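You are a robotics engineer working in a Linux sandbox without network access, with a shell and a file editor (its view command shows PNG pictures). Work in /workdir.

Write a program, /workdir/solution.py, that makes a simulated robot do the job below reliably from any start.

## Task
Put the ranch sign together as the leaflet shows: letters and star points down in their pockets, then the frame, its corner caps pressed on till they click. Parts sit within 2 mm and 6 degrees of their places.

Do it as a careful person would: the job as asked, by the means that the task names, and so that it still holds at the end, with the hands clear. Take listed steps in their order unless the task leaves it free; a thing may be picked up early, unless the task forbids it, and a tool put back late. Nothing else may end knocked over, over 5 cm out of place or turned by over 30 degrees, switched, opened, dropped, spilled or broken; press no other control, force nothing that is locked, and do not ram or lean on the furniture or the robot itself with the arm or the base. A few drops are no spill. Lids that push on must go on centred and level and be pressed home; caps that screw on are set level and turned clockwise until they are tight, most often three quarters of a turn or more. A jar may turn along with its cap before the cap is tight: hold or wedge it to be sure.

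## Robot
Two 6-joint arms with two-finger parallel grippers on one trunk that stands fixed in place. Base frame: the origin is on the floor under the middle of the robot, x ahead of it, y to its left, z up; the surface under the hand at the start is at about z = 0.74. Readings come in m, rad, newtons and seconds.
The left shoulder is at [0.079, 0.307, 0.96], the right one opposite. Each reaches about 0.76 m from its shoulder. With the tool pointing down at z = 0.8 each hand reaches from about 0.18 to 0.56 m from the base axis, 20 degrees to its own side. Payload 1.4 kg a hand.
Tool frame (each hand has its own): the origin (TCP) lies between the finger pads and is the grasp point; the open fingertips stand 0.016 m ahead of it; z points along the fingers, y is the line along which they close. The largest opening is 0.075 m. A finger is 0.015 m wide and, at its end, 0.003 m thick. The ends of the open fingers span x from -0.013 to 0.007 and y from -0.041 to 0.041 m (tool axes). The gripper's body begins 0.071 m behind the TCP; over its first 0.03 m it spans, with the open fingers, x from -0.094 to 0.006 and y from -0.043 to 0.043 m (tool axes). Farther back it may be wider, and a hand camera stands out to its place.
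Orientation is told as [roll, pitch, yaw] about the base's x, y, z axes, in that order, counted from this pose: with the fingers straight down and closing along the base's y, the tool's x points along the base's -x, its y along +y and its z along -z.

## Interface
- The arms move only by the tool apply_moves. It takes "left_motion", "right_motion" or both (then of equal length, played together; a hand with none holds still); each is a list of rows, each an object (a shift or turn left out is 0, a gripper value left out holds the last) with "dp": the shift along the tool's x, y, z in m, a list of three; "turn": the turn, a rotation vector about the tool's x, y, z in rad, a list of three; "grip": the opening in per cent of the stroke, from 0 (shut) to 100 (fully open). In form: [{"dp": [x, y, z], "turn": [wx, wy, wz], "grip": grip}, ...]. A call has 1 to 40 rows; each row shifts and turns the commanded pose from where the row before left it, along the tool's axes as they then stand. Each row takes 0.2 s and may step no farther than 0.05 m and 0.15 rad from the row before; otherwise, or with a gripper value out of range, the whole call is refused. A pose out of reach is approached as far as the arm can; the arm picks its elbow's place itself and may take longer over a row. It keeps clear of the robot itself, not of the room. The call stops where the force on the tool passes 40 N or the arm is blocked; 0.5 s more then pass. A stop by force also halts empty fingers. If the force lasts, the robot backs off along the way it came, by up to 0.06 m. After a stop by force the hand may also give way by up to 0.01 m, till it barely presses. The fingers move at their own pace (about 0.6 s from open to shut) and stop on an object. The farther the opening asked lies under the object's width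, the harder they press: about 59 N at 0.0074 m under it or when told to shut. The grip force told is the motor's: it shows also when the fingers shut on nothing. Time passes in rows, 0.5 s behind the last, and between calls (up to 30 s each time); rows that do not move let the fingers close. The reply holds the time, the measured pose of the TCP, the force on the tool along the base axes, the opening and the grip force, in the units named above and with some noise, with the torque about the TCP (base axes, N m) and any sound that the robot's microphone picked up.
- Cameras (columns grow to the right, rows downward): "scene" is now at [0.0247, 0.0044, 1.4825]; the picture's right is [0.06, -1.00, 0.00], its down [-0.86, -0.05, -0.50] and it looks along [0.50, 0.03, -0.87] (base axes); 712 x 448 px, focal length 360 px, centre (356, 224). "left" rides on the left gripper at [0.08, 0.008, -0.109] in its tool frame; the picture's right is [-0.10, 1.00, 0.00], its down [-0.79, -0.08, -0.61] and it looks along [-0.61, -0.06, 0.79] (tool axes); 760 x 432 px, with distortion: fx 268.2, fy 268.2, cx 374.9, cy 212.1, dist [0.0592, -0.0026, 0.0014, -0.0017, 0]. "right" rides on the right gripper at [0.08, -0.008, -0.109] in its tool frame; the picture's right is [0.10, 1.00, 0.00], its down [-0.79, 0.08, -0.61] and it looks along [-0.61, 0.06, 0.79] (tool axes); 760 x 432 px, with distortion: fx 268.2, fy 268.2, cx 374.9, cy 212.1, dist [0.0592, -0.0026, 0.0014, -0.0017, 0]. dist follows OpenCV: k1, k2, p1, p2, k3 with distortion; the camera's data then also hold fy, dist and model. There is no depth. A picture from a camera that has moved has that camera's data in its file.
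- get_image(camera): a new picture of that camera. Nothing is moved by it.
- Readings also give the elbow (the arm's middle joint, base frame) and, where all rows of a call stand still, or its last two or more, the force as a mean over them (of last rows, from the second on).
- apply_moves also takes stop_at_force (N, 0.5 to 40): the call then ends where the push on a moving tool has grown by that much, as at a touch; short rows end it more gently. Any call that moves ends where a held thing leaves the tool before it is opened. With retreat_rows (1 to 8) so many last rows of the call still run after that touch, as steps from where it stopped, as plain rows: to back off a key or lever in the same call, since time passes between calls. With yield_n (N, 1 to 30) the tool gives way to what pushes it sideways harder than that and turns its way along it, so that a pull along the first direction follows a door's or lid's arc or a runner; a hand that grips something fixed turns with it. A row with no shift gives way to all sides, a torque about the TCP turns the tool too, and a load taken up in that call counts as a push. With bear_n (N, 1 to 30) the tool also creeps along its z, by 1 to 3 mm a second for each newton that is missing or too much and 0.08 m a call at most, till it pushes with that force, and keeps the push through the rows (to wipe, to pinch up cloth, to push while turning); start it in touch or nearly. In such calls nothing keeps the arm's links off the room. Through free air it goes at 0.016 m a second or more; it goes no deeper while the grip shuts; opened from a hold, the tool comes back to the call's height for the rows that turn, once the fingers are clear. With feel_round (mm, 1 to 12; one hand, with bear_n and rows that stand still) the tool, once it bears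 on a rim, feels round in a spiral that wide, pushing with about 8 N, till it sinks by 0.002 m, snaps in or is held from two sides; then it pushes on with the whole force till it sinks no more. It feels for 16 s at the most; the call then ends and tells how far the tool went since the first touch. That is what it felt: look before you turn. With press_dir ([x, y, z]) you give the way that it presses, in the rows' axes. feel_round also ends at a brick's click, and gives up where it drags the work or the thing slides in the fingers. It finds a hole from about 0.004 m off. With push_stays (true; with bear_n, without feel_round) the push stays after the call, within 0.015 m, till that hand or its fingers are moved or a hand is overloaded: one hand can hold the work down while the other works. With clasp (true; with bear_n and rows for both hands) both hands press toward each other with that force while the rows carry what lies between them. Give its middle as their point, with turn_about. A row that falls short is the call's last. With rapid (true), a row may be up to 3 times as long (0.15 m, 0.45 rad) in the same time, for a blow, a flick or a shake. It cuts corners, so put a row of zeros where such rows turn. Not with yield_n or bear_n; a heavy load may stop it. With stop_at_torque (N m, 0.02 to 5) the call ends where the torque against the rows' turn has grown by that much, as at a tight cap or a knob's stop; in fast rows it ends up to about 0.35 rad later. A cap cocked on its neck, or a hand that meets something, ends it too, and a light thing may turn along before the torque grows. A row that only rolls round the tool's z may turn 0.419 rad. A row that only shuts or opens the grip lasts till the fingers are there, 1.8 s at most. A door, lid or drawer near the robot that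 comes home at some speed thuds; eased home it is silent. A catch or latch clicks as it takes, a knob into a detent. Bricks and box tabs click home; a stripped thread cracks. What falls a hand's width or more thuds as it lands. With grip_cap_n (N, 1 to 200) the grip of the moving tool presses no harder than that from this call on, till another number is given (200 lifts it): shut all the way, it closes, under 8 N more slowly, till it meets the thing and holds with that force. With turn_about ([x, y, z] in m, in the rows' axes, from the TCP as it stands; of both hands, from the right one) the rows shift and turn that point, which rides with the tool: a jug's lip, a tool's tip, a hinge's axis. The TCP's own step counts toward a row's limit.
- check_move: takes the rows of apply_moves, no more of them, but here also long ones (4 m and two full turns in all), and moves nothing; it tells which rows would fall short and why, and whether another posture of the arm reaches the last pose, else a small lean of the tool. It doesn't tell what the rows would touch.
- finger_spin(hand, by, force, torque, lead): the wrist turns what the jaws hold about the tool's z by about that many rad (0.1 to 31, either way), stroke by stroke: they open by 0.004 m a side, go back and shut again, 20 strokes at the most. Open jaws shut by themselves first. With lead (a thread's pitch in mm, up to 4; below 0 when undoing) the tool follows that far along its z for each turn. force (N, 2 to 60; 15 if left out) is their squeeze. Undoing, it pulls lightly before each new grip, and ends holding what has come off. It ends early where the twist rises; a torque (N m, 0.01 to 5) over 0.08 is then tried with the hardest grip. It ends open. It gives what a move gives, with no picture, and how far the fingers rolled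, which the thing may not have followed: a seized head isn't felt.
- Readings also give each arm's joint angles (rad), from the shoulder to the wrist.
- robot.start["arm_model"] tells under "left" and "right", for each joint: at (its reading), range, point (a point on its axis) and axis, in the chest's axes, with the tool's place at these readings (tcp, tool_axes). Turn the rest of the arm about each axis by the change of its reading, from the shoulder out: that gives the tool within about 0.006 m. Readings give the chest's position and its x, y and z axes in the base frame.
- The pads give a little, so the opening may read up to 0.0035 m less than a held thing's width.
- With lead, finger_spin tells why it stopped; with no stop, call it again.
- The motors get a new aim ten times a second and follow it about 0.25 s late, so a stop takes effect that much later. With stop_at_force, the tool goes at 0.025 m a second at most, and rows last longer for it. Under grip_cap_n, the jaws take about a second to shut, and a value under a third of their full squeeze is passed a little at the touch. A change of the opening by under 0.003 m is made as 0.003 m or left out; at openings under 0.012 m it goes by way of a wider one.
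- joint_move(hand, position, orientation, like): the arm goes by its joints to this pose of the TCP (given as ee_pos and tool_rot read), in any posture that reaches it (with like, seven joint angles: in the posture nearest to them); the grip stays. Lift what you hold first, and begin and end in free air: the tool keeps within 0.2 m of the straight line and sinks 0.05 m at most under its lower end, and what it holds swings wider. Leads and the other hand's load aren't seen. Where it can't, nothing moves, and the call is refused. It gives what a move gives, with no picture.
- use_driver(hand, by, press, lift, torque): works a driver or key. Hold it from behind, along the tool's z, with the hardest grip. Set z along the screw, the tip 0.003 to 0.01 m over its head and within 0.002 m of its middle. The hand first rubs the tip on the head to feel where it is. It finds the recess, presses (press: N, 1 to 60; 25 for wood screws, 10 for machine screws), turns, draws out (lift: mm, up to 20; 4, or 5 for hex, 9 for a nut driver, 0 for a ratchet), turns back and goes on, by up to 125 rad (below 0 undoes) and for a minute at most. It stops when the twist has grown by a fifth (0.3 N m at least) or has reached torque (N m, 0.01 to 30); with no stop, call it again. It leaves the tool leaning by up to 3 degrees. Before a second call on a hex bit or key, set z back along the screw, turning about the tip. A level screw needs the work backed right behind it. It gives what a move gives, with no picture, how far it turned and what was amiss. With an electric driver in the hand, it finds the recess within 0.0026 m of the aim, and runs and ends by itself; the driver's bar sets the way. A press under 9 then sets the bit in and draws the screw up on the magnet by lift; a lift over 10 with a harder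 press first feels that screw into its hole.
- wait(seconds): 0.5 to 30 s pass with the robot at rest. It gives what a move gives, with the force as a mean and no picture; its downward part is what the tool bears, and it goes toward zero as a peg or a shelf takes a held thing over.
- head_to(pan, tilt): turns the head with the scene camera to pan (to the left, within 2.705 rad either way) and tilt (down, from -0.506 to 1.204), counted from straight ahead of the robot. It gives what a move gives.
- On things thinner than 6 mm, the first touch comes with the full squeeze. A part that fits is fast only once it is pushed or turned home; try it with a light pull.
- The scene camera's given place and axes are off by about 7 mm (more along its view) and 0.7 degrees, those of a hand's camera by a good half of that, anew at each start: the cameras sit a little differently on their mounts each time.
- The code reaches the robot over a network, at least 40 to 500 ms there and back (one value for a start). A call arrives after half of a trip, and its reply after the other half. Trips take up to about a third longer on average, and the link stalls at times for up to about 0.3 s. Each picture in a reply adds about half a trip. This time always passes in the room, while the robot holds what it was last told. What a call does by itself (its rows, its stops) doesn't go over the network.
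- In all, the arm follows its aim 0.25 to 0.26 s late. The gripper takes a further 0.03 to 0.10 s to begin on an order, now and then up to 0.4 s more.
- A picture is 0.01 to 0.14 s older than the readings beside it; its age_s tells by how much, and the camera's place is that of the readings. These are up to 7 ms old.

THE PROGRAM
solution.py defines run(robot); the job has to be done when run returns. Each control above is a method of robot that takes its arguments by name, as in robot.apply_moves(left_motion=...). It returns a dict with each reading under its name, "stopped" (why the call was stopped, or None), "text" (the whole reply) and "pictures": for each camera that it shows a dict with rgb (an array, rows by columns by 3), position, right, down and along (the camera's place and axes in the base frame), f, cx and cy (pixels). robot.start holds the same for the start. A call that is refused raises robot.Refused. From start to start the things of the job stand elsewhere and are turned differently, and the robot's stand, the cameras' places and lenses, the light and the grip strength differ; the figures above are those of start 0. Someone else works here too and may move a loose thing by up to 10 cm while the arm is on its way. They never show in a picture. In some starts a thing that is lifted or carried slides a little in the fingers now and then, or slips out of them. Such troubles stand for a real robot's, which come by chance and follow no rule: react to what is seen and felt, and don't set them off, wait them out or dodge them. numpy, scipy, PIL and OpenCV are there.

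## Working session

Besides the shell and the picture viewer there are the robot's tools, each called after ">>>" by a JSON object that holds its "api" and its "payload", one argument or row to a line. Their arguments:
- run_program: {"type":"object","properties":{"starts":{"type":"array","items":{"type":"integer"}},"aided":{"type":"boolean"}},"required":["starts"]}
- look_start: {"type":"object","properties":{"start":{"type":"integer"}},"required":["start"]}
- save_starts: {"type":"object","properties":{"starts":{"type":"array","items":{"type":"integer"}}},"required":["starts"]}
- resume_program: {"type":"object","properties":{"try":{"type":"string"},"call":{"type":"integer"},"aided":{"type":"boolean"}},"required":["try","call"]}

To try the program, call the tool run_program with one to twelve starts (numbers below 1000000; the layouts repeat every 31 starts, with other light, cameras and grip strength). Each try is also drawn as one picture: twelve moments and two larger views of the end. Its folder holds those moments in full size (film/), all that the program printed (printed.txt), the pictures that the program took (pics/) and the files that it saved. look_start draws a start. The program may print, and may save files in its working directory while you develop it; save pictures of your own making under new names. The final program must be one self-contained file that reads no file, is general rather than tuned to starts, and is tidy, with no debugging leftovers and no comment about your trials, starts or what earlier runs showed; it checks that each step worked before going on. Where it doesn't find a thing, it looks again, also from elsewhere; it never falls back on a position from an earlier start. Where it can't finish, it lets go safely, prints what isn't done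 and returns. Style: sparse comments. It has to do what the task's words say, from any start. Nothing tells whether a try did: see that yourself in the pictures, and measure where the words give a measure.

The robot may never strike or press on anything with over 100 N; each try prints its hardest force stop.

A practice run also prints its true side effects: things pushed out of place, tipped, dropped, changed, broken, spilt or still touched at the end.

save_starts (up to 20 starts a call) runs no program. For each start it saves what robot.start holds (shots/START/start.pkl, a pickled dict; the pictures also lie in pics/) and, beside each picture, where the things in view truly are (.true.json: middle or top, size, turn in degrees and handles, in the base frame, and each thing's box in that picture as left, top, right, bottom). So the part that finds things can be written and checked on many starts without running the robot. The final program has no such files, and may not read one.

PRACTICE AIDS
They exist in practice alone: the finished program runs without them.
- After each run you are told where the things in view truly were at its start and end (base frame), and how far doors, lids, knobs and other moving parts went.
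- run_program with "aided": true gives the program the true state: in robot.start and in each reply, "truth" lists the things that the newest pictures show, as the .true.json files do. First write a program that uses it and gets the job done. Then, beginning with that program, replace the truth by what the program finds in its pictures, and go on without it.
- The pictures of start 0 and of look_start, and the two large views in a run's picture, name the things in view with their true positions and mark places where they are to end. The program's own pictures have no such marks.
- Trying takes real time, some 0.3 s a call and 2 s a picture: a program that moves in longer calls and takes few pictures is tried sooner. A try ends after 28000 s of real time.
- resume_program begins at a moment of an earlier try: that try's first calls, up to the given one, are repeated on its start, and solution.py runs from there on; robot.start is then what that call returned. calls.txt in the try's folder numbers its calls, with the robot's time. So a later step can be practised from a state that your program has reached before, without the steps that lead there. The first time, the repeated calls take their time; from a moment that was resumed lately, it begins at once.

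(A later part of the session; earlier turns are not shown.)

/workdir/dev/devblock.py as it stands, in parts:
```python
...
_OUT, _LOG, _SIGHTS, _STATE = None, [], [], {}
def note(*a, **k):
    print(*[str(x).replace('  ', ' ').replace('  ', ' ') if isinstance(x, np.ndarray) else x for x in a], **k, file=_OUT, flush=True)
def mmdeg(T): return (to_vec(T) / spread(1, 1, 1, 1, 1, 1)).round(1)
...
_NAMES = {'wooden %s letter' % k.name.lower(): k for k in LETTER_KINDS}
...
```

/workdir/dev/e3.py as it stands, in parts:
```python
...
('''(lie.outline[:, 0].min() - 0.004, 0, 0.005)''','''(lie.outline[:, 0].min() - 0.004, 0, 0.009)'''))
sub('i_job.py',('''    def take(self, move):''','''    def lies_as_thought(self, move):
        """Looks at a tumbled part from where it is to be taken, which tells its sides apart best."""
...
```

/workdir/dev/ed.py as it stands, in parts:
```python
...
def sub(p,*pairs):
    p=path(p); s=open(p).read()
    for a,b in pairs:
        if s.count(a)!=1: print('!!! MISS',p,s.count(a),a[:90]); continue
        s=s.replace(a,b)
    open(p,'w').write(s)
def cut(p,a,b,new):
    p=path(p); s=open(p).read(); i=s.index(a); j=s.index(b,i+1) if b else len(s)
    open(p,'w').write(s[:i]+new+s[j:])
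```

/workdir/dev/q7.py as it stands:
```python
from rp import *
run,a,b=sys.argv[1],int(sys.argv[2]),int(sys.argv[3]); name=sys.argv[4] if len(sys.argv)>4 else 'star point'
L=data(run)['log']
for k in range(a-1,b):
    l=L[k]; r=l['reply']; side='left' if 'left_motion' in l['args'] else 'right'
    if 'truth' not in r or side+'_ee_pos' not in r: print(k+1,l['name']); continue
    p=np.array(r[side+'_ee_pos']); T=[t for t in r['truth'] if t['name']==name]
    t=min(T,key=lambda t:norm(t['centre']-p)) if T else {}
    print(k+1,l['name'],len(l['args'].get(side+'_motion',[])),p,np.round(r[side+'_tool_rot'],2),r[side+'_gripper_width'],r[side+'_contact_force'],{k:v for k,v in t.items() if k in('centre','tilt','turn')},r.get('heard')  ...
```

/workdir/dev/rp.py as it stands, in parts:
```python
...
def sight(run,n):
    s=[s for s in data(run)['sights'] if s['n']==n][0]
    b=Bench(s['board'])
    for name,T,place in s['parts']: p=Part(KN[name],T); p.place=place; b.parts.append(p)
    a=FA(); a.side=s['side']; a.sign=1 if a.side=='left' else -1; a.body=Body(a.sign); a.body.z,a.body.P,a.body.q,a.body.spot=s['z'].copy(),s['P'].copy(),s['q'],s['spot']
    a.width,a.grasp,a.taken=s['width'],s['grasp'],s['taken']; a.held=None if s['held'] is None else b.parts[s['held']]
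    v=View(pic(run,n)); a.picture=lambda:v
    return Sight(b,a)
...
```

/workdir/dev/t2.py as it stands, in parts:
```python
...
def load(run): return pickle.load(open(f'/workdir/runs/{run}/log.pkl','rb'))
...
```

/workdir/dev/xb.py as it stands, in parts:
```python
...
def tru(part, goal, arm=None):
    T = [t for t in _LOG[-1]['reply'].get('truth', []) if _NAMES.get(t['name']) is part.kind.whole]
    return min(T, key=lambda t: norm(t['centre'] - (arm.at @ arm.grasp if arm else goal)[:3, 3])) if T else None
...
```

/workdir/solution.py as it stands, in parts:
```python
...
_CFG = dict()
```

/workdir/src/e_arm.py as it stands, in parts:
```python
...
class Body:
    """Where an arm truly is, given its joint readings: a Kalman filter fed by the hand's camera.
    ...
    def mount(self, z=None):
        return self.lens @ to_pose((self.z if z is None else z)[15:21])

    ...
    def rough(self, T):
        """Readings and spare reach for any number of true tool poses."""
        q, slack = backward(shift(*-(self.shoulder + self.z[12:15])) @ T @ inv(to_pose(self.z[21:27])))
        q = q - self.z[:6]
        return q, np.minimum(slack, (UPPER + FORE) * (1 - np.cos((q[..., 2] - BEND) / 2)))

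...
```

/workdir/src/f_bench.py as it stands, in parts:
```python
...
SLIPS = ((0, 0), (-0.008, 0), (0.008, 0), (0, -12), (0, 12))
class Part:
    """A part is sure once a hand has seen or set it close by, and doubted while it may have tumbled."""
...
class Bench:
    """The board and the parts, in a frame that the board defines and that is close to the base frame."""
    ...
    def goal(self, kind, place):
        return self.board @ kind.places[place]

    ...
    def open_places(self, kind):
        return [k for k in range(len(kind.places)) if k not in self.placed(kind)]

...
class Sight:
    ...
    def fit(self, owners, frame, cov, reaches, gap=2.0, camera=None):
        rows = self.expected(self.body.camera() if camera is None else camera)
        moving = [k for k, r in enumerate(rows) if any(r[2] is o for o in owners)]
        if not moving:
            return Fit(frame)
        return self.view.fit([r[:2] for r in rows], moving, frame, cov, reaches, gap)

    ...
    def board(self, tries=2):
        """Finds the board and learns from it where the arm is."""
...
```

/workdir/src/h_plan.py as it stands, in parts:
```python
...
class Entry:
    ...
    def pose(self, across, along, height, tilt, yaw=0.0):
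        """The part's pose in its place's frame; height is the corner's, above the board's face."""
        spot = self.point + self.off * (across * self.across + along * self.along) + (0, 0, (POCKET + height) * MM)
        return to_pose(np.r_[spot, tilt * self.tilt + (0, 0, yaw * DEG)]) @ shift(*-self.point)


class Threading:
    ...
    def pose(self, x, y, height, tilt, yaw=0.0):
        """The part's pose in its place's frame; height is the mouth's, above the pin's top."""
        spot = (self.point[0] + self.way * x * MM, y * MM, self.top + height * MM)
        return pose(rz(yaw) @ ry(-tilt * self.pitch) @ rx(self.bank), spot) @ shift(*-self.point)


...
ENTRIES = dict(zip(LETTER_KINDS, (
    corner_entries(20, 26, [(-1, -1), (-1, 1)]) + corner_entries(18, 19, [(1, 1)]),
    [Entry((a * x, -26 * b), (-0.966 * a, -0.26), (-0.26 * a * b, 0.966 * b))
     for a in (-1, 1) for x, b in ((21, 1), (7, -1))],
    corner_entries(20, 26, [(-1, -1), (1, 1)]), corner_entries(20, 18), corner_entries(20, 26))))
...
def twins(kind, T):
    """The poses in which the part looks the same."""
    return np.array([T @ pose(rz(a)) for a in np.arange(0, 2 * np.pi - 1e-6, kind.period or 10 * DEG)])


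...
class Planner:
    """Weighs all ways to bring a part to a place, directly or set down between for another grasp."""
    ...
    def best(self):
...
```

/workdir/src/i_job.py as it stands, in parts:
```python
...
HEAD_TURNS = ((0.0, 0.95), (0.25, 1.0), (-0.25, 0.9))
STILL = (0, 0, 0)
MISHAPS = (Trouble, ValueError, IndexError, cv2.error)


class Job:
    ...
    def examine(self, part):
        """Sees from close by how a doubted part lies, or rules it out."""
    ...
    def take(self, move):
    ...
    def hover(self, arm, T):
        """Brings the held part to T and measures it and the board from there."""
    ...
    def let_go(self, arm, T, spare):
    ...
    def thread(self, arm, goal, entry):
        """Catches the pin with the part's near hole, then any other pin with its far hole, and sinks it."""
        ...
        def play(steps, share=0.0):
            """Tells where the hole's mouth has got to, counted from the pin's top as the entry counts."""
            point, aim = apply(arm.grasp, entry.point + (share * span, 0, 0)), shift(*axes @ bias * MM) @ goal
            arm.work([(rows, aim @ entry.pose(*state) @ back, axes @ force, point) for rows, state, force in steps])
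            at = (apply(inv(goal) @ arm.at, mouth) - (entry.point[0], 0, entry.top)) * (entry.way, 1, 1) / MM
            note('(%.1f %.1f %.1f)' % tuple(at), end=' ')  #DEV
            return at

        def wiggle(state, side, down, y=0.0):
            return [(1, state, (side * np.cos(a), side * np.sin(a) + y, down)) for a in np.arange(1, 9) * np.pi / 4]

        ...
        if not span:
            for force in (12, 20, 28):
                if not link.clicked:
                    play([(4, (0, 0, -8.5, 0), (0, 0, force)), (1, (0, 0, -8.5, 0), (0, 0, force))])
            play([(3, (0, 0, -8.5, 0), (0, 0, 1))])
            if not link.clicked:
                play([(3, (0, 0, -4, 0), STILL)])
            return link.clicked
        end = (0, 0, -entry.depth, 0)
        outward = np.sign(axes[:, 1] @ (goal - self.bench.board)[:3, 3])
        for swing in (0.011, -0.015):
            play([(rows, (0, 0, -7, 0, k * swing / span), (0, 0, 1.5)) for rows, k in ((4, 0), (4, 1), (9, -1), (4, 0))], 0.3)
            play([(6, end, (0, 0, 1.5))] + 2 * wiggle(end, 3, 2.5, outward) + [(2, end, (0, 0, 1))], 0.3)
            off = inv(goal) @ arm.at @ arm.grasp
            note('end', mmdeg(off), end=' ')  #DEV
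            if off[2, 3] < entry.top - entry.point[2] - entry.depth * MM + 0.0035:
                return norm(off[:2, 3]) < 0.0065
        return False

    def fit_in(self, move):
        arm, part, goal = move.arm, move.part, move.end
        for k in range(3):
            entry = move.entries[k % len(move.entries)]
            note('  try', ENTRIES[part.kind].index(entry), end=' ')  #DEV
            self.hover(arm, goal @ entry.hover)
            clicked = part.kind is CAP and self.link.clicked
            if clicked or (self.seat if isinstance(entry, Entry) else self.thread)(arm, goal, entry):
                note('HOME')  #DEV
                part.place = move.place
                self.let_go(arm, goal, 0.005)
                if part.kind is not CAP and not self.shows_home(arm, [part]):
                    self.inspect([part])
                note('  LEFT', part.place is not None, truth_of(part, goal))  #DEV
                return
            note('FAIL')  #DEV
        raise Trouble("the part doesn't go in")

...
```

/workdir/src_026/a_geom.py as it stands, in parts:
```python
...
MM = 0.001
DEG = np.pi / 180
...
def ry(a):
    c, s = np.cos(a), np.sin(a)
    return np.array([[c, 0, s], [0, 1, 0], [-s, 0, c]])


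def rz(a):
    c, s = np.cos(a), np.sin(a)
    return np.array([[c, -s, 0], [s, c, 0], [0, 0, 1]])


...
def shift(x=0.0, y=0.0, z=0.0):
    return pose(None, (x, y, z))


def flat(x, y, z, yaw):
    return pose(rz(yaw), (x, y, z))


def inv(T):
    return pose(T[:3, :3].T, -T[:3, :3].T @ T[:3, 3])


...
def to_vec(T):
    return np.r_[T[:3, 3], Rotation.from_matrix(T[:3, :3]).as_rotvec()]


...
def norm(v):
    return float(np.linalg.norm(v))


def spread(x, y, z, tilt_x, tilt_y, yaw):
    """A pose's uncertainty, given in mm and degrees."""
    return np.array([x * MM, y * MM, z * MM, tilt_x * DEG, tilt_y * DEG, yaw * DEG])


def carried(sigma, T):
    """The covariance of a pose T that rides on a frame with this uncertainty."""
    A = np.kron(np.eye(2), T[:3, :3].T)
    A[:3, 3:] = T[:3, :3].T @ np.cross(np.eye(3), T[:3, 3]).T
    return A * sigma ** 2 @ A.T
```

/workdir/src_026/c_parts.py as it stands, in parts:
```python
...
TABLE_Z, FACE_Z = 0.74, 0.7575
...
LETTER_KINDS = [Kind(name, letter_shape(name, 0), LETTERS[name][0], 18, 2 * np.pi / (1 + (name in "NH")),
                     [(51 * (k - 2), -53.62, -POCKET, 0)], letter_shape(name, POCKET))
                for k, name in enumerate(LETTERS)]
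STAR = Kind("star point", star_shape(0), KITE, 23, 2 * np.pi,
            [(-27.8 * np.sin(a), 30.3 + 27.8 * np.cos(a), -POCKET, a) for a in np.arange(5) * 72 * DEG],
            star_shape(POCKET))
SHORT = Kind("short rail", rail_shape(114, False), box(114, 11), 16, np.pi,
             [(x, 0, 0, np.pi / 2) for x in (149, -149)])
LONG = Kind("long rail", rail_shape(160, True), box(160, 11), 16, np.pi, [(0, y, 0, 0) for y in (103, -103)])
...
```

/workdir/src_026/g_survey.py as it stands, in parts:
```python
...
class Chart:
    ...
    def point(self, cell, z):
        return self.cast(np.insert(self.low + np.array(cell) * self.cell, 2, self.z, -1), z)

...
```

```bash
cd /workdir/dev; cat lay.py | head -30; python - <<'EOF'
import pickle,numpy as np
L=pickle.load(open('layouts.pkl','rb'))
print(type(L), len(L)); k=list(L)[0] if isinstance(L,dict) else 0; print(k, type(L[k]), str(L[k])[:300])
EOF
ls ../shots | wc -l
```

```text
from rig import *
def truth(n):
    out=[]
    for f in sorted(glob.glob(f'/workdir/shots/{n%31}/pics/*.true.json')):
        for t in json.load(open(f))['things']:
            if 'centre' in t and not any(o['name']==t['name'] and norm(np.array(t['centre'])-o['centre'])<.01 for o in out): out.append(t)
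    return out
if __name__=='__main__':
    print(sorted(os.listdir('/workdir/shots')))
    for t in truth(0): print({k:v for k,v in t.items() if k not in('box',)})
    for n in range(31):
        T=truth(n); from collections import Counter
        c=Counter(NAMES[t['name']].name if t['name'] in NAMES else t['name'] for t in T)
        print(n,sum(t['name'] in NAMES for t in T),[k for k in c if k not in [K.name for K in KINDS]])
<class 'dict'> 31
0 <class 'dict'> {'board': array([0.485, 0.1  ]), 'parts': [('R', 0.388, -0.305, -0.4886921905584123), ('A', 0.414, -0.158, 2.059488517353309), ('N', 0.496, -0.222, 3.07177948351002), ('C', 0.298, 0.012, -1.6929693744344996), ('H', 0.301, -0.388, 2.6179938779914944), ('star point', 0.457, -0.311, -0.4363323129985824
31
```

```bash
cd /workdir/dev; python - <<'EOF'
import pickle,numpy as np
from collections import defaultdict
L=pickle.load(open('layouts.pkl','rb'))
g=defaultdict(list)
for n,l in L.items(): g[tuple(np.round(l['board']/0.05+(0.3,0)).astype(int))].append(n)
for k in sorted(g): print(L[g[k][0]]['board'], g[k])
EOF
```

```text
[0.385 0.   ] [24]
[0.385 0.05 ] [4, 12, 13, 23]
[0.385 0.1  ] [27]
[0.385 0.15 ] [22]
[0.385 0.2  ] [21]
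[0.435 0.   ] [3, 8, 15, 28]
[0.435 0.05 ] [1, 2, 14]
[0.435 0.1  ] [9, 10, 16, 30]
[0.435 0.15 ] [25]
[0.485 0.   ] [6, 19]
[0.485 0.1  ] [0, 11, 26, 29]
[0.485 0.15 ] [5, 18, 20]
[0.485 0.2  ] [17]
[0.535 0.1  ] [7]
```

```bash
cd /workdir/dev; cat > p2.py <<'EOF'
from lay import *
from collections import Counter
class FakeArm:
    def __init__(s,side): s.side=side; s.sign=1 if side=='left' else -1; s.body=Body(s.sign)
arms=[FakeArm('left'),FakeArm('right')]
for x,y in ((.435,0),(.435,.05),(.485,0),(.485,.1),(.485,.15),(.485,.2),(.535,.1)):
  o=[]
  for dx in (-.008,0,.008):
    b=Bench(flat(x+dx,y,FACE_Z,-np.pi/2))
    for k in LETTER_KINDS+[STAR,SHORT]:
        for pl in range(len(k.places)):
            p=Part(k,b.goal(k,pl)); p.place=pl; b.parts.append(p)
    p=Part(LONG,b.goal(LONG,1)); p.place=1; b.parts.append(p)
    p=Part(LONG,flat(.42,.5,TABLE_Z,0)); b.parts.append(p)
    P=Planner(b,arms,p,Counter()); m=P.best()
    if m and m.place is not None:
        e=m.entries[0]; T=m.end@e.stations[1]@m.grasp.T
        o.append('%s lean %d bank %d slack %.0f cost %.1f'%(m.arm.side,round(m.grasp.lean/DEG),round(e.bank/DEG),1e3*m.arm.body.rough(T)[1],P.total))
    else: o.append(str(m and 'relay'))
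  print(x,y,o)
EOF
python p2.py
```

```text
0.435 0 ['left lean 0 bank 3 slack 20 cost 1.4', 'left lean 0 bank 5 slack 21 cost 1.8', 'left lean 10 bank 3 slack 23 cost 2.3']
0.435 0.05 ['left lean 0 bank 0 slack 29 cost 0.2', 'left lean 0 bank 0 slack 21 cost 0.5', 'left lean 0 bank 3 slack 26 cost 1.0']
0.485 0 ['relay', 'relay', 'left lean 20 bank 13 slack 25 cost 6.1']
0.485 0.1 ['left lean 0 bank 5 slack 18 cost 2.3', 'left lean 20 bank 5 slack 23 cost 3.2', 'left lean 0 bank 9 slack 18 cost 4.3']
0.485 0.15 ['left lean 0 bank 5 slack 28 cost 1.4', 'left lean 0 bank 5 slack 20 cost 1.9', 'left lean 0 bank 9 slack 28 cost 3.4']
0.485 0.2 ['left lean 0 bank 3 slack 25 cost 1.3', 'left lean 0 bank 5 slack 26 cost 1.7', 'left lean 0 bank 5 slack 18 cost 3.2']
0.535 0.1 ['left lean 0 bank 17 slack 19 cost 6.0', 'left lean 10 bank 17 slack 22 cost 6.9', 'left lean 20 bank 17 slack 17 cost 7.9']
```

```bash
cd /workdir/dev; cp -r ../src ../src_027; cat > /tmp/e1.py <<'EOF'
from ed import *
cut('i_job.py','''        end = (0, 0, -entry.depth, 0)
''','''    def fit_in(''','''        play([(rows, (0, 0, -6.5, tilt, aside * MM / span), (0, 0, 1.5)) for rows, aside, tilt in SWEEP], 0.3)
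        tilt, outward = SWEEP[-1][2], np.sign(axes[:, 1] @ (goal - self.bench.board)[:3, 3])
        end = (0, 0, -entry.depth, tilt)
        shoves = [(3, (way, 0, -entry.depth, tilt - 0.05 * k), (4 * way, outward, 3)) for k, way in enumerate((1, -1, 1, -1))]
        play([(6, end, (0, 0, 1.5)), *wiggle(end, 3, 2.5, outward), *shoves, (3, (0, 0, -entry.depth, 0), (0, 0, 1))], 0.1)
        note('end', mmdeg(inv(goal) @ arm.at @ arm.grasp), end=' ')  #DEV
        return norm((arm.at @ arm.grasp - goal)[:2, 3]) < 0.0065

''')
sub('i_job.py',('''STILL = (0, 0, 0)
''','''STILL = (0, 0, 0)
SWEEP = ((4, 0, 0), (5, 12, -0.12), (10, -12, -0.35), (5, 0, -0.45))
'''))
EOF
PYTHONPATH=. python /tmp/e1.py
cat > x5.py <<'EOF'
def exp(job, arm, part):
    global SWEEP
    rng = np.random.default_rng(_CFG.get('seed', 0)); kind = part.kind; now = arm.at @ arm.grasp
    place, goal = min(((k, T) for k in job.bench.open_places(kind) for T in twins(kind, job.bench.goal(kind, k))), key=lambda r: norm(to_vec(inv(r[1]) @ now)))
    entry = ENTRIES[kind][0]; V = _CFG.get('sweeps', [SWEEP]); res = []
    for trial in range(_CFG.get('n', 12)):
        SWEEP = V[trial % len(V)]
        if trial % len(V) == 0: yaw, pitch = rng.choice((-1, 1)) * rng.uniform(0.4, 1) * _CFG.get('yaw', 7) * MM / -entry.point[0] / 2, rng.uniform(-1.5, 1.5) * DEG
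        job.hover(arm, goal @ entry.hover)
        arm.grasp = arm.grasp @ shift(*entry.point) @ pose(rz(yaw) @ ry(pitch)) @ shift(*-entry.point)
        n0 = len(_LOG)
        ok = job.thread(arm, goal, entry)
        tr = [min([t for t in l['reply']['truth'] if _NAMES.get(t['name']) is kind], key=lambda t: norm(t['centre'] - goal[:3, 3])) for l in _LOG[-3:]]
        job.let_go(arm, goal, 0.005)
        t = tru(part, goal)
        note('\nRESULT', trial % len(V), 'yaw %.1f pitch %.1f' % (yaw * -entry.point[0] * 2e3, pitch / DEG), ok, [(u['centre'], u['tilt']) for u in tr], t['centre'][2], t['tilt'])
        job.examine(part)
        if part not in job.bench.parts: break
        move = Planner(job.bench, job.arms, part, job.sour).best()
        job.take(move); arm = move.arm; goal = move.end; entry = move.entries[0]
        if move.place is None: break
EOF
python xb.py 027_start53 317 x5.py "n=12,sweeps=[((4,0,0),(4,11,0),(9,-11,0),(4,0,0)),((4,0,0),(5,12,-0.12),(10,-12,-0.35),(5,0,-0.45))]"
```

```text
resume at 316
```

>>> {"api": "resume_program", "payload": {
  "try": "027_start53",
  "call": 316,
  "aided": true
}}

```text
start 53: the program ran to its end; ended at 1095 s after 208 calls; force stops 0; side effects: none; picture: runs/028_start53/film.png
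truly, at the start (base frame, m): wooden r letter middle [0.295, -0.266, 0.749], turned -54.0 degrees; wooden a letter middle [0.495, -0.088, 0.749], turned -10.0 degrees; wooden n letter middle [0.453, -0.192, 0.749], turned 73.0 degrees; wooden c letter middle [0.362, -0.163, 0.749], turned -59.0 degrees; wooden h letter middle [0.379, -0.27, 0.749], turned 3.0 degrees; star point middle [0.222, -0.062, 0.751], turned -79.0 degrees; star point middle [0.2, 0.047, 0.751], turned -54.0 degrees; star point middle [0.519, -0.284, 0.751], turned -94.0 degrees; star point middle [0.55, 0.002, 0.751], turned 148.0 degrees; star point middle [0.523, -0.196, 0.751], turned -4.0 degrees; short frame rail middle [0.458, 0.41, 0.748], turned 14.0 degrees; long frame rail middle [0.44, 0.491, 0.748], turned 0.0 degrees; short frame rail middle [0.335, 0.621, 0.748], turned 2.0 degrees; long frame rail middle [0.349, 0.548, 0.748], turned 5.0 degrees; corner cap middle [0.225, -0.193, 0.748], turned -87.0 degrees; corner cap middle [0.291, -0.078, 0.748], turned 166.0 degrees
truly, at the end (base frame, m): wooden r letter middle [0.332, 0.252, 0.762], turned -90.0 degrees; wooden a letter middle [0.332, 0.201, 0.762], turned -90.0 degrees; wooden n letter middle [0.332, 0.15, 0.762], turned 90.0 degrees; wooden c letter middle [0.332, 0.099, 0.762], turned -91.0 degrees; wooden h letter middle [0.332, 0.048, 0.762], turned -90.0 degrees; star point middle [0.424, 0.177, 0.764], turned -18.0 degrees; star point middle [0.444, 0.15, 0.764], turned -91.0 degrees; star point middle [0.392, 0.167, 0.764], turned 54.0 degrees; star point middle [0.425, 0.122, 0.764], turned -162.0 degrees; star point middle [0.392, 0.132, 0.764], turned 126.0 degrees; short frame rail middle [0.385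, 0.001, 0.766], turned 0.0 degrees; long frame rail middle [0.44, 0.491, 0.748], turned 0.0 degrees; short frame rail middle [0.386, 0.298, 0.777], turned 0.0 degrees; long frame rail middle [0.349, 0.548, 0.748], turned 5.0 degrees; corner cap middle [0.225, -0.193, 0.748], turned -87.0 degrees; corner cap middle [0.291, -0.078, 0.748], turned 166.0 degrees
CRASH
```

```bash
cd /workdir/dev; grep -c . ../runs/028_start53/out.txt; grep RESULT ../runs/028_start53/out.txt | sed 's/array//g' | cut -c1-250; tail -22 ../runs/028_start53/out.txt | cut -c1-500
```

```text
64
RESULT 0 yaw 3.9 pitch -1.4 True [([0.385, 0.296, 0.786], 3), ([0.385, 0.298, 0.786], 2), ([0.385, 0.299, 0.768], 1)] 0.766 0
RESULT 1 yaw 3.9 pitch -1.4 True [([0.386, 0.296, 0.787], 3), ([0.386, 0.299, 0.776], 0), ([0.385, 0.299, 0.767], 0)] 0.766 0
RESULT 0 yaw 2.9 pitch 0.9 True [([0.386, 0.297, 0.789], 4), ([0.386, 0.298, 0.786], 3), ([0.385, 0.299, 0.768], 1)] 0.766 0
RESULT 1 yaw 2.9 pitch 0.9 True [([0.386, 0.296, 0.787], 4), ([0.386, 0.299, 0.779], 1), ([0.385, 0.299, 0.767], 1)] 0.766 0
RESULT 0 yaw 5.3 pitch 0.7 True [([0.386, 0.295, 0.787], 4), ([0.386, 0.299, 0.785], 2), ([0.385, 0.299, 0.768], 1)] 0.766 0
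RESULT 1 yaw 5.3 pitch 0.7 True [([0.386, 0.295, 0.786], 4), ([0.386, 0.299, 0.778], 1), ([0.385, 0.299, 0.766], 1)] 0.766 0
RESULT 0 yaw 5.1 pitch 1.3 True [([0.386, 0.296, 0.787], 4), ([0.386, 0.298, 0.786], 2), ([0.385, 0.299, 0.767], 1)] 0.766 0
RESULT 1 yaw 5.1 pitch 1.3 True [([0.385, 0.295, 0.789], 5), ([0.386, 0.299, 0.779], 1), ([0.385, 0.299, 0.769], 1)] 0.766 0
RESULT 0 yaw -2.8 pitch 1.1 True [([0.385, 0.301, 0.782], 5), ([0.385, 0.299, 0.781], 5), ([0.385, 0.299, 0.773], 3)] 0.766 0
RESULT 1 yaw -2.8 pitch 1.1 True [([0.385, 0.299, 0.788], 5), ([0.386, 0.298, 0.779], 0), ([0.385, 0.299, 0.77], 2)] 0.766 0
    try: _run(Logged(robot))
         ~~~~^^^^^^^^^^^^^^^
  File "solution.py", line 2232, in _run
    exp(job, arm, arm.held)
    ~~~^^^^^^^^^^^^^^^^^^^^
  File "solution.py", line 2244, in exp
    job.hover(arm, goal @ entry.hover)
    ~~~~~~~~~^^^^^^^^^^^^^^^^^^^^^^^^^
  File "solution.py", line 1860, in hover
    arm.go(shift(z=T[2, 3] - arm.at[2, 3]) @ arm.at, 0.01)
    ~~~~~~^^^^^^^^^^^^^^^^^^^^^^^^^^^^^^^^^^^^^^^^^^^^^^^^
  File "solution.py", line 764, in go
    self.follow(self.line(self.at, T, pace), **options)
    ~~~~~~~~~~~^^^^^^^^^^^^^^^^^^^^^^^^^^^^^^^^^^^^^^^^
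  File "solution.py", line 751, in follow
    self.send(aims + aims[-1:], opening, **options)
    ~~~~~~~~~^^^^^^^^^^^^^^^^^^^^^^^^^^^^^^^^^^^^^^
  File "solution.py", line 740, in send
    raise Trouble(stopped)
<run_path>.Trouble: stopped in row 5 (left hand): the held thing left the tool; the commanded pose is now the measured one

real 664 cpu 28 clock 1095.0
```

```bash
cd /workdir/dev; sed -n 36,43p ../runs/028_start53/out.txt | cut -c1-500;  python q7.py 028_start53 196 208 'short frame rail'; python q7.py 028_start53 160 185 'short frame rail'
```

```text
#182 b0.59/989 d0.9 p0.88/331 [ 1. -0.5 0.1] #184 p0.93/442 [-0.1 -0.1 -0. ] miss [ 1.6 0. -0.2] w-0.2 w-0.9 
#190 b0.65/1168 d0.7 h0.51|0.57 [ 1. -0.1 1.1 0.1 0.6 -0.1] (-3.5 0.4 -1.0) S(2.8 0.1 -3.5) (0.8 -0.1 -11.4) (0.7 -0.2 -10.6) (-0.0 0.2 -24.0) end [-0. 0. 0.6 -0.3 -0.1 -0.1] 
RESULT 1 yaw -2.8 pitch 1.1 True [([0.385, 0.299, 0.788], 5), ([0.386, 0.298, 0.779], 0), ([0.385, 0.299, 0.77], 2)] 0.766 0
1080 EXAMINE short rail [0.378 0.301] #200 b0.67/1022 d1.3 r [(0.91, 0)] is 0 TRUTH z0.766 tilt 0
#202 b0.57/963 d0.7 p0.89/358 [ 1.1 -0.5 0.1] #204 p0.77/318 [ 0.1 0. -0. ] miss [ 0.6 -0.7 -0.3] w-0.2 w-0.9 
STOP stopped in row 5 (left hand): the held thing left the tool; the commanded pose is now the measured one
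Traceback (most recent call last):
  File "solution.py", line 2171, in run
196 apply_moves 2 [0.3198 0.2991 0.7813] [-0.01  0.23 -0.02] 0.0211 [1.1, 0.4, -0.1] {'centre': [0.385, 0.299, 0.77], 'tilt': 2} 
197 apply_moves 1 [0.3197 0.299  0.7814] [-0.01  0.23 -0.01] 0.0262 [1.3, 0.3, 0.3] {'centre': [0.386, 0.299, 0.766], 'tilt': 0} 
198 apply_moves 6 [0.3196 0.2991 0.8262] [-0.01  0.22 -0.02] 0.0262 [0.0, -0.9, -0.8] {'centre': [0.386, 0.299, 0.766], 'tilt': 0} 
199 apply_moves 8 [0.3424 0.299  0.8214] [ 0.   -0.36 -0.04] 0.0751 [0.4, -0.4, -0.2] {'centre': [0.386, 0.299, 0.766], 'tilt': 0} 
200 get_image
201 apply_moves 8 [0.3179 0.2975 0.8225] [-0.02  0.26 -0.03] 0.036 [-1.2, 0.6, 0.4] {'centre': [0.386, 0.299, 0.766], 'tilt': 0} 
202 get_image
203 apply_moves 5 [0.3196 0.2972 0.7792] [-0.01  0.26 -0.03] 0.036 [0.1, 0.6, 1.1] {'centre': [0.386, 0.299, 0.766], 'tilt': 0} 
204 get_image
205 apply_moves 2 [0.319  0.2968 0.7793] [-0.01  0.26 -0.03] 0.036 [-1.5, 0.4, 0.8] {'centre': [0.386, 0.299, 0.766], 'tilt': 0} 
206 apply_moves 1 [0.3189 0.2972 0.7796] [-0.    0.26 -0.03] 0.0218 [-0.9, 0.1, 1.1] {'centre': [0.386, 0.298, 0.766], 'tilt': 1} 
207 apply_moves 1 [0.3189 0.2972 0.7796] [-0.    0.26 -0.03] 0.0211 [0.5, -0.1, 0.8] {'centre': [0.386, 0.298, 0.766], 'tilt': 1} 
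208 apply_moves 6 [0.3197 0.2975 0.8191] [-0.    0.25 -0.04] 0.0 [1.4, -0.4, -1.4] {'centre': [0.386, 0.298, 0.777], 'tilt': 5} 
160 apply_moves 2 [0.308  0.2992 0.7799] [-0.    0.26 -0.02] 0.036 [0.6, 0.0, 0.1] {'centre': [0.386, 0.299, 0.766], 'tilt': 0} 
161 apply_moves 1 [0.3079 0.2993 0.7799] [-0.    0.26 -0.02] 0.0218 [1.1, 0.5, -1.1] {'centre': [0.386, 0.299, 0.766], 'tilt': 0} 
162 apply_moves 1 [0.3079 0.2993 0.7799] [-0.    0.26 -0.02] 0.0211 [0.2, -0.8, 0.4] {'centre': [0.386, 0.299, 0.766], 'tilt': 0} 
163 apply_moves 6 [0.3078 0.3001 0.8184] [-0.    0.26 -0.02] 0.0211 [0.3, 0.4, -1.2] {'centre': [0.385, 0.299, 0.804], 'tilt': 0} 
164 apply_moves 3 [0.313  0.2983 0.8191] [-0.    0.12 -0.03] 0.0211 [1.1, -0.5, -1.1] {'centre': [0.391, 0.299, 0.816], 'tilt': 8} 
165 get_image
166 apply_moves 6 [0.306  0.2983 0.8049] [ 0.02  0.31 -0.  ] 0.0211 [-2.4, 0.8, 3.3] {'centre': [0.383, 0.3, 0.791], 'tilt': 1} 
167 apply_moves 8 [0.3146 0.299  0.8044] [0.02 0.31 0.  ] 0.0211 [-2.3, 0.2, 2.9] {'centre': [0.391, 0.3, 0.791], 'tilt': 1} 
168 apply_moves 14 [0.3161 0.2986 0.8047] [0.02 0.39 0.  ] 0.0211 [-0.7, -0.8, 8.1] {'centre': [0.393, 0.3, 0.791], 'tilt': 1} 
169 apply_moves 9 [0.307  0.3004 0.8006] [0.02 0.31 0.  ] 0.0211 [1.8, -0.6, 1.4] {'centre': [0.385, 0.301, 0.792], 'tilt': 5} 
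170 apply_moves 9 [0.307  0.3004 0.8017] [0.01 0.3  0.  ] 0.0211 [0.7, -0.4, 1.3] {'centre': [0.385, 0.301, 0.794], 'tilt': 5} 
171 apply_moves 9 [0.3068 0.3003 0.7999] [0.01 0.3  0.  ] 0.0211 [1.2, 0.0, 0.2] {'centre': [0.385, 0.301, 0.793], 'tilt': 5} 
172 apply_moves 8 [0.3087 0.3008 0.7919] [0.01 0.31 0.  ] 0.0211 [-3.9, -0.4, -0.2] {'centre': [0.386, 0.301, 0.783], 'tilt': 4} 
173 apply_moves 14 [0.3091 0.3004 0.7895] [0.01 0.39 0.01] 0.0211 [0.3, 0.1, 3.5] {'centre': [0.385, 0.301, 0.782], 'tilt': 5} 
174 apply_moves 22 [0.3091 0.2988 0.7902] [ 0.01  0.44 -0.  ] 0.0211 [-2.3, -1.4, 0.4] {'centre': [0.385, 0.299, 0.781], 'tilt': 5} 
175 apply_moves 30 [0.3093 0.2989 0.7826] [ 0.01  0.45 -0.  ] 0.0211 [2.9, -0.7, 5.5] {'centre': [0.385, 0.299, 0.773], 'tilt': 3} 
176 apply_moves 2 [0.3091 0.299  0.7827] [ 0.01  0.45 -0.  ] 0.0211 [4.3, -1.0, 4.5] {'centre': [0.385, 0.299, 0.773], 'tilt': 3} 
177 apply_moves 1 [0.3093 0.2984 0.7831] [ 0.01  0.45 -0.01] 0.0262 [-0.1, 0.3, -0.1] {'centre': [0.386, 0.299, 0.766], 'tilt': 0} 
178 apply_moves 6 [0.3098 0.2977 0.8278] [ 0.    0.45 -0.02] 0.0262 [0.7, 0.4, -1.3] {'centre': [0.386, 0.299, 0.766], 'tilt': 0} 
179 apply_moves 10 [0.3424 0.2986 0.8218] [ 0.   -0.35 -0.03] 0.0751 [2.3, -0.7, -0.7] {'centre': [0.386, 0.299, 0.766], 'tilt': 0} 
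180 get_image
181 apply_moves 8 [0.3174 0.2994 0.8237] [-0.01  0.26 -0.02] 0.036 [-2.9, 0.7, 1.3] {'centre': [0.386, 0.299, 0.766], 'tilt': 0} 
182 get_image
183 apply_moves 5 [0.3208 0.2989 0.7794] [-0.01  0.26 -0.03] 0.036 [0.1, 0.4, 0.9] {'centre': [0.386, 0.299, 0.766], 'tilt': 0} 
184 get_image
185 apply_moves 2 [0.3203 0.2994 0.7795] [-0.01  0.26 -0.02] 0.036 [0.7, 0.0, -0.2] {'centre': [0.386, 0.299, 0.766], 'tilt': 0} 
```

```bash
cd /workdir/dev; grep -o "#[0-9]* b[^h]*h0[^(]*" ../runs/028_start53/out.txt | cut -c1-200; python rp.py "[('028_start53',[165,190])]" "n=2,scale=2.6,roi=(240,40,500,330),raw=True"; cat rp.py | head -60
```

```text
#4 b0.61/1130 d0.9 h0.47|0.54 [ 1. 0.1 -2.5 -0.7 1.5 -0.3] 
#24 b0.64/1168 d0.9 h0.53|0.58 [ 0.5 0.2 -1. -0.5 -0.2 -0.7] 
#44 b0.63/1152 d0.9 h0.59|0.62 [ 0.1 0.3 -0.2 0. 0.4 -0. ] 
#64 b0.62/1142 d0.4 h0.59|0.62 [-0.1 0.3 -0.3 0.2 -0.2 0.1] 
#84 b0.62/1141 d0.2 h0.56|0.59 [-0.1 0.2 0.4 0. 0.1 0. ] 
#104 b0.63/1156 d0.7 h0.52|0.57 [-0.5 0. 0.3 0.2 -0. 0.3] 
#124 b0.63/1157 d0.3 h0.51|0.57 [-0.7 0. 0.8 0.4 -0.2 0.3] 
#144 b0.64/1185 d0.3 h0.50|0.53 [0.7 0. 0.4 0.1 0.7 0.1] 
#165 b0.64/1178 d1.0 h0.33|0.58 SLID [ -5. 0.2 -7.8 1.5 -13. 1. ]  [ 0. 0. -0. 0. 0. 0.] 
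#190 b0.65/1168 d0.7 h0.51|0.57 [ 1. -0.1 1.1 0.1 0.6 -0.1] 
from common import *
KN={k.name:k for k in KINDS}; KN.update(enumerate(KINDS+TUMBLED))
_c={}
def data(run):
    if run not in _c: _c[run]=pickle.load(open(f'/workdir/runs/{run}/log.pkl','rb'))
    return _c[run]
def pic(run,n):
    l=data(run)['log'][n-1]; (c,p),=l['reply']['pictures'].items(); p=dict(p)
    k=sum(l['name']=='get_image' for l in data(run)['log'][:n-1])
    f=sorted((f for f in glob.glob(f'/workdir/runs/{run}/pics/*.png') if '/000_' not in f),key=lambda f:int(f.split('/')[-1].split('_')[0]))[k]; assert f.endswith(c+'.png')
    p['rgb']=cv2.imread(f)[...,::-1]; return p
class FA:
    at=Arm.at
def sight(run,n):
    s=[s for s in data(run)['sights'] if s['n']==n][0]
    b=Bench(s['board'])
    for name,T,place in s['parts']: p=Part(KN[name],T); p.place=place; b.parts.append(p)
    a=FA(); a.side=s['side']; a.sign=1 if a.side=='left' else -1; a.body=Body(a.sign); a.body.z,a.body.P,a.body.q,a.body.spot=s['z'].copy(),s['P'].copy(),s['q'],s['spot']
    a.width,a.grasp,a.taken=s['width'],s['grasp'],s['taken']; a.held=None if s['held'] is None else b.parts[s['held']]
    v=View(pic(run,n)); a.picture=lambda:v
    return Sight(b,a)
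def show(S,scale=1,roi=None): return overlay(S.view,[r[:2] for r in S.expected(S.body.camera())],scale,roi)
if __name__=='__main__':
    t=[]; opt=dict(n=2,scale=.85,roi=None,board=True,hand=True,raw=False); opt.update(eval('dict(%s)'%(sys.argv[2] if len(sys.argv)>2 else '')))
    for run,idx in eval(sys.argv[1]):
        for n in idx:
            S=sight(run,n)
            if opt['board']: S.board()
            if opt['hand'] and S.arm.held: S.in_hand()
            if opt['raw']: t.append(label(overlay(S.view,[],opt['scale'],opt['roi']),f'{run} {n}'))
            t.append(label(show(S,opt['scale'],opt['roi']),f'{run} {n}'))
    save('a',montage(t,opt['n']))
```

View /workdir/view/a.png

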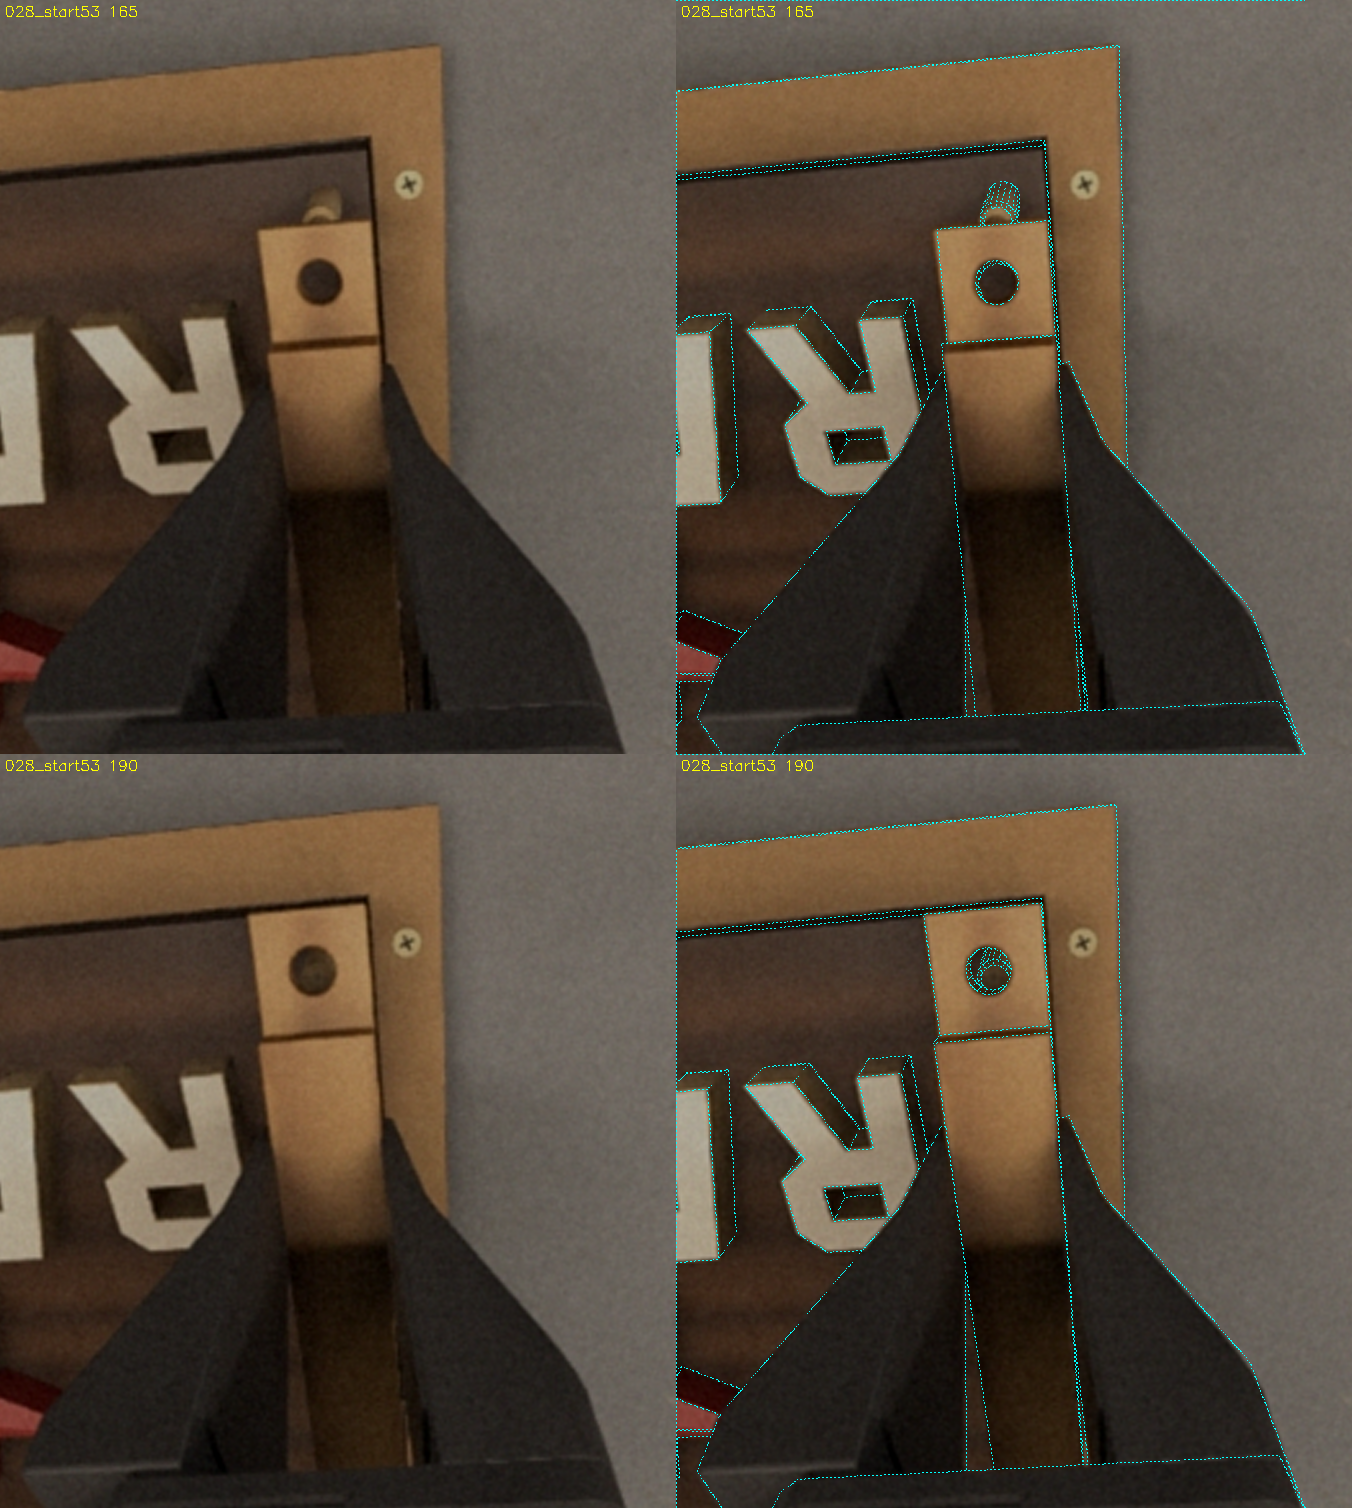

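```bash
cd /workdir/dev; cat > q15.py <<'EOF'
from rp import *
for run,n in eval(sys.argv[1]):
    S=sight(run,n); S.board(); arm=S.arm; mount=S.body.mount(); print('\n',run,n,arm.held.kind.name)
    def attempt(slide, turn, sigma, *reaches):
        arm.grasp = pose(ry(turn * DEG), slide * np.cross((0, 1, 0), arm.taken[:3, 2])) @ arm.taken
        return S.fit([arm.held], inv(mount) @ arm.grasp, carried(sigma, arm.grasp), (*reaches, 8, 3, 2))
    f=attempt(0,0,spread(1.5, 0.5, 1.5, 0.7, 2, 1)); print('first %.2f/%d'%(f.share,f.count),mmdeg(mount@f.T@inv(arm.taken)))
    for st in SLIPS:
        f=attempt(*st,spread(5, 1, 5, 2, 8, 3),24); print(st,'%.2f/%d'%(f.share,f.count),mmdeg(mount@f.T@inv(arm.taken)))
    for sl in (-.02,-.012,-.005,.005,.012,.02):
        f=attempt(sl,0,spread(4, .5, 1.5, .7, 2, 1),16); print(sl,'%.2f/%d'%(f.share,f.count),mmdeg(mount@f.T@inv(arm.taken)))
EOF
python q15.py "[('028_start53',165),('027_start53',327),('027_start54',310),('027_start53',317)]"; sed -n 26,31p ../runs/028_start53/out.txt | cut -c1-300
```

```text
 028_start53 165 short rail
first 0.33/113 [1.1 0.1 1.2 0.1 0.7 0.1]
(0, 0) 0.53/163 [-8.9  0.5 -3.9  2.6 -5.   1. ]
(-0.008, 0) 0.29/120 [12.1  0.9  2.6  0.2 -5.8  0.9]
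(0.008, 0) 0.55/174 [-9.7  0.2 -3.1  1.4 -3.5  0.6]
(0, -12) 0.58/166 [ -5.    0.2  -7.8   1.5 -13.    1. ]
(0, 12) 0.29/162 [-0.2  0.3  0.3 -1.1 13.   0.6]
-0.02 0.26/90 [16.9  0.9  4.3  0.1 -1.3  1. ]
-0.012 0.31/105 [11.5  0.9  2.7 -0.  -1.3  1. ]
-0.005 0.39/137 [0.8 0.2 0.4 0.  1.9 0.3]
0.005 0.54/173 [-10.4  -0.   -2.1   0.2  -2.    0.2]
0.012 0.53/183 [-10.3  -0.1  -2.4   0.3  -2.1   0.2]
0.02 0.47/143 [-20.9  -0.4  -2.6  -0.1   2.5   0.5]

 027_start53 327 short rail
first 0.52/165 [ 0.3 -0.2  0.2 -0.4 -0.3  0.8]
(0, 0) 0.40/208 [ 0.2 -0.2  0.4 -0.3 -0.6  1. ]
(-0.008, 0) 0.42/218 [ 0.1 -0.3  0.7 -0.5 -0.5  0.9]
(0.008, 0) 0.49/200 [ 0.3 -0.2  0.3 -0.2 -0.8  0.9]
(0, -12) 0.54/150 [  5.4   1.1  -5.2   1.3 -11.5  -0.2]
(0, 12) 0.41/158 [-2.1 -0.2  2.8  0.2 15.6  2.1]
-0.02 0.29/148 [15.6  0.2  4.4 -0.1 -0.1  1.2]
-0.012 0.31/126 [15.6  0.2  4.  -0.3  0.1  1.1]
-0.005 0.49/168 [ 0.3 -0.2  0.3 -0.1 -0.5  1. ]
0.005 0.49/204 [ 0.4 -0.2  0.1 -0.2 -0.7  1. ]
0.012 0.54/249 [-12.   -0.1  -5.7  -0.1  -4.8   0.4]
0.02 0.44/202 [-19.9  -0.1 -10.2  -0.2  -0.1  -0.2]

 027_start54 310 long rail
first 0.45/127 [-2.4 -0.1 -1.4  0.1 -4.  -0.2]
(0, 0) 0.47/136 [ 2.8 -0.1 -2.3  0.2 -2.7 -0.3]
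(-0.008, 0) 0.47/137 [ 2.8 -0.1 -2.3  0.2 -2.8 -0.3]
(0.008, 0) 0.59/140 [-20.8  -0.1  -3.7  -0.8  -2.8  -0.2]
(0, -12) 0.41/94 [ -0.3  -0.2  -5.7   0.3 -17.    0. ]
(0, 12) 0.38/132 [ 7.4 -0.2 -2.  -0.1 10.8 -0.5]
-0.02 0.40/134 [21.5 -0.2 -2.3  0.1 -1.4 -0.2]
-0.012 0.48/147 [ 7.7 -0.2 -1.7  0.1 -2.8 -0.2]
-0.005 0.45/136 [ 5.5 -0.1 -1.8  0.1 -2.9 -0.2]
0.005 0.53/148 [-3.6 -0.1 -1.9  0.1 -3.1 -0.2]
0.012 0.65/156 [-18.3  -0.   -3.4   0.   -2.9  -0.2]
0.02 0.65/155 [-18.3  -0.   -3.5   0.   -3.   -0.2]

 027_start53 317 short rail
first 0.45/268 [ 1.6  0.2 -3.  -0.7 -0.4 -0.9]
(0, 0) 0.42/223 [ 2.3  0.4 -3.9 -0.5 -2.  -0.9]
(-0.008, 0) 0.42/247 [ 2.3  0.4 -3.9 -0.6 -2.  -0.9]
(0.008, 0) 0.43/249 [ 1.7  0.2 -3.3 -0.8 -0.7 -0.8]
(0, -12) 0.54/149 [ 5.6  1.1 -7.5  2.  -9.4 -0.1]
(0, 12) 0.38/233 [ 1.2  0.7 -4.7 -0.1 10.  -0.4]
-0.02 0.31/195 [16.4  0.1  0.7 -0.7  0.2 -0.9]
-0.012 0.30/183 [16.6  0.3  0.  -0.5 -0.2 -0.8]
-0.005 0.42/249 [ 1.5  0.2 -2.9 -0.8 -0.5 -0.9]
0.005 0.44/264 [ 1.7  0.3 -3.2 -0.6 -0.5 -0.8]
0.012 0.38/202 [-6.1  0.5 -6.3 -0.1 -1.8 -0.6]
0.02 0.42/212 [-12.8   0.3  -7.1  -0.5  -1.4  -0.7]
RESULT 0 yaw 5.1 pitch 1.3 True [([0.386, 0.296, 0.787], 4), ([0.386, 0.298, 0.786], 2), ([0.385, 0.299, 0.767], 1)] 0.766 0
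934 EXAMINE short rail [0.378 0.301] #134 b0.69/1119 d1.1 r [(0.9, 0)] is 0 TRUTH z0.766 tilt 0
#136 b0.59/1014 d0.7 p0.93/411 [ 0.4 -0.5 0.1] #138 p0.92/342 [ 0.1 -0.1 -0.1] miss [ 1. -0.5 0.2] w-0.2 w-0.9 
#144 b0.64/1185 d0.3 h0.50|0.53 [0.7 0. 0.4 0.1 0.7 0.1] (-3.4 -1.0 -0.3) S(2.8 1.1 -3.6) (0.7 -0.2 -9.5) (0.7 0.8 -10.2) (0.1 0.1 -24.0) end [ 0.1 0.9 0.5 -0. 0. 0.5] 
RESULT 1 yaw 5.1 pitch 1.3 True [([0.385, 0.295, 0.789], 5), ([0.386, 0.299, 0.779], 1), ([0.385, 0.299, 0.769], 1)] 0.766 0
978 EXAMINE short rail [0.378 0.301] #154 b0.64/1078 d1.0 r [(0.89, 0)] is 0 TRUTH z0.766 tilt 0
```

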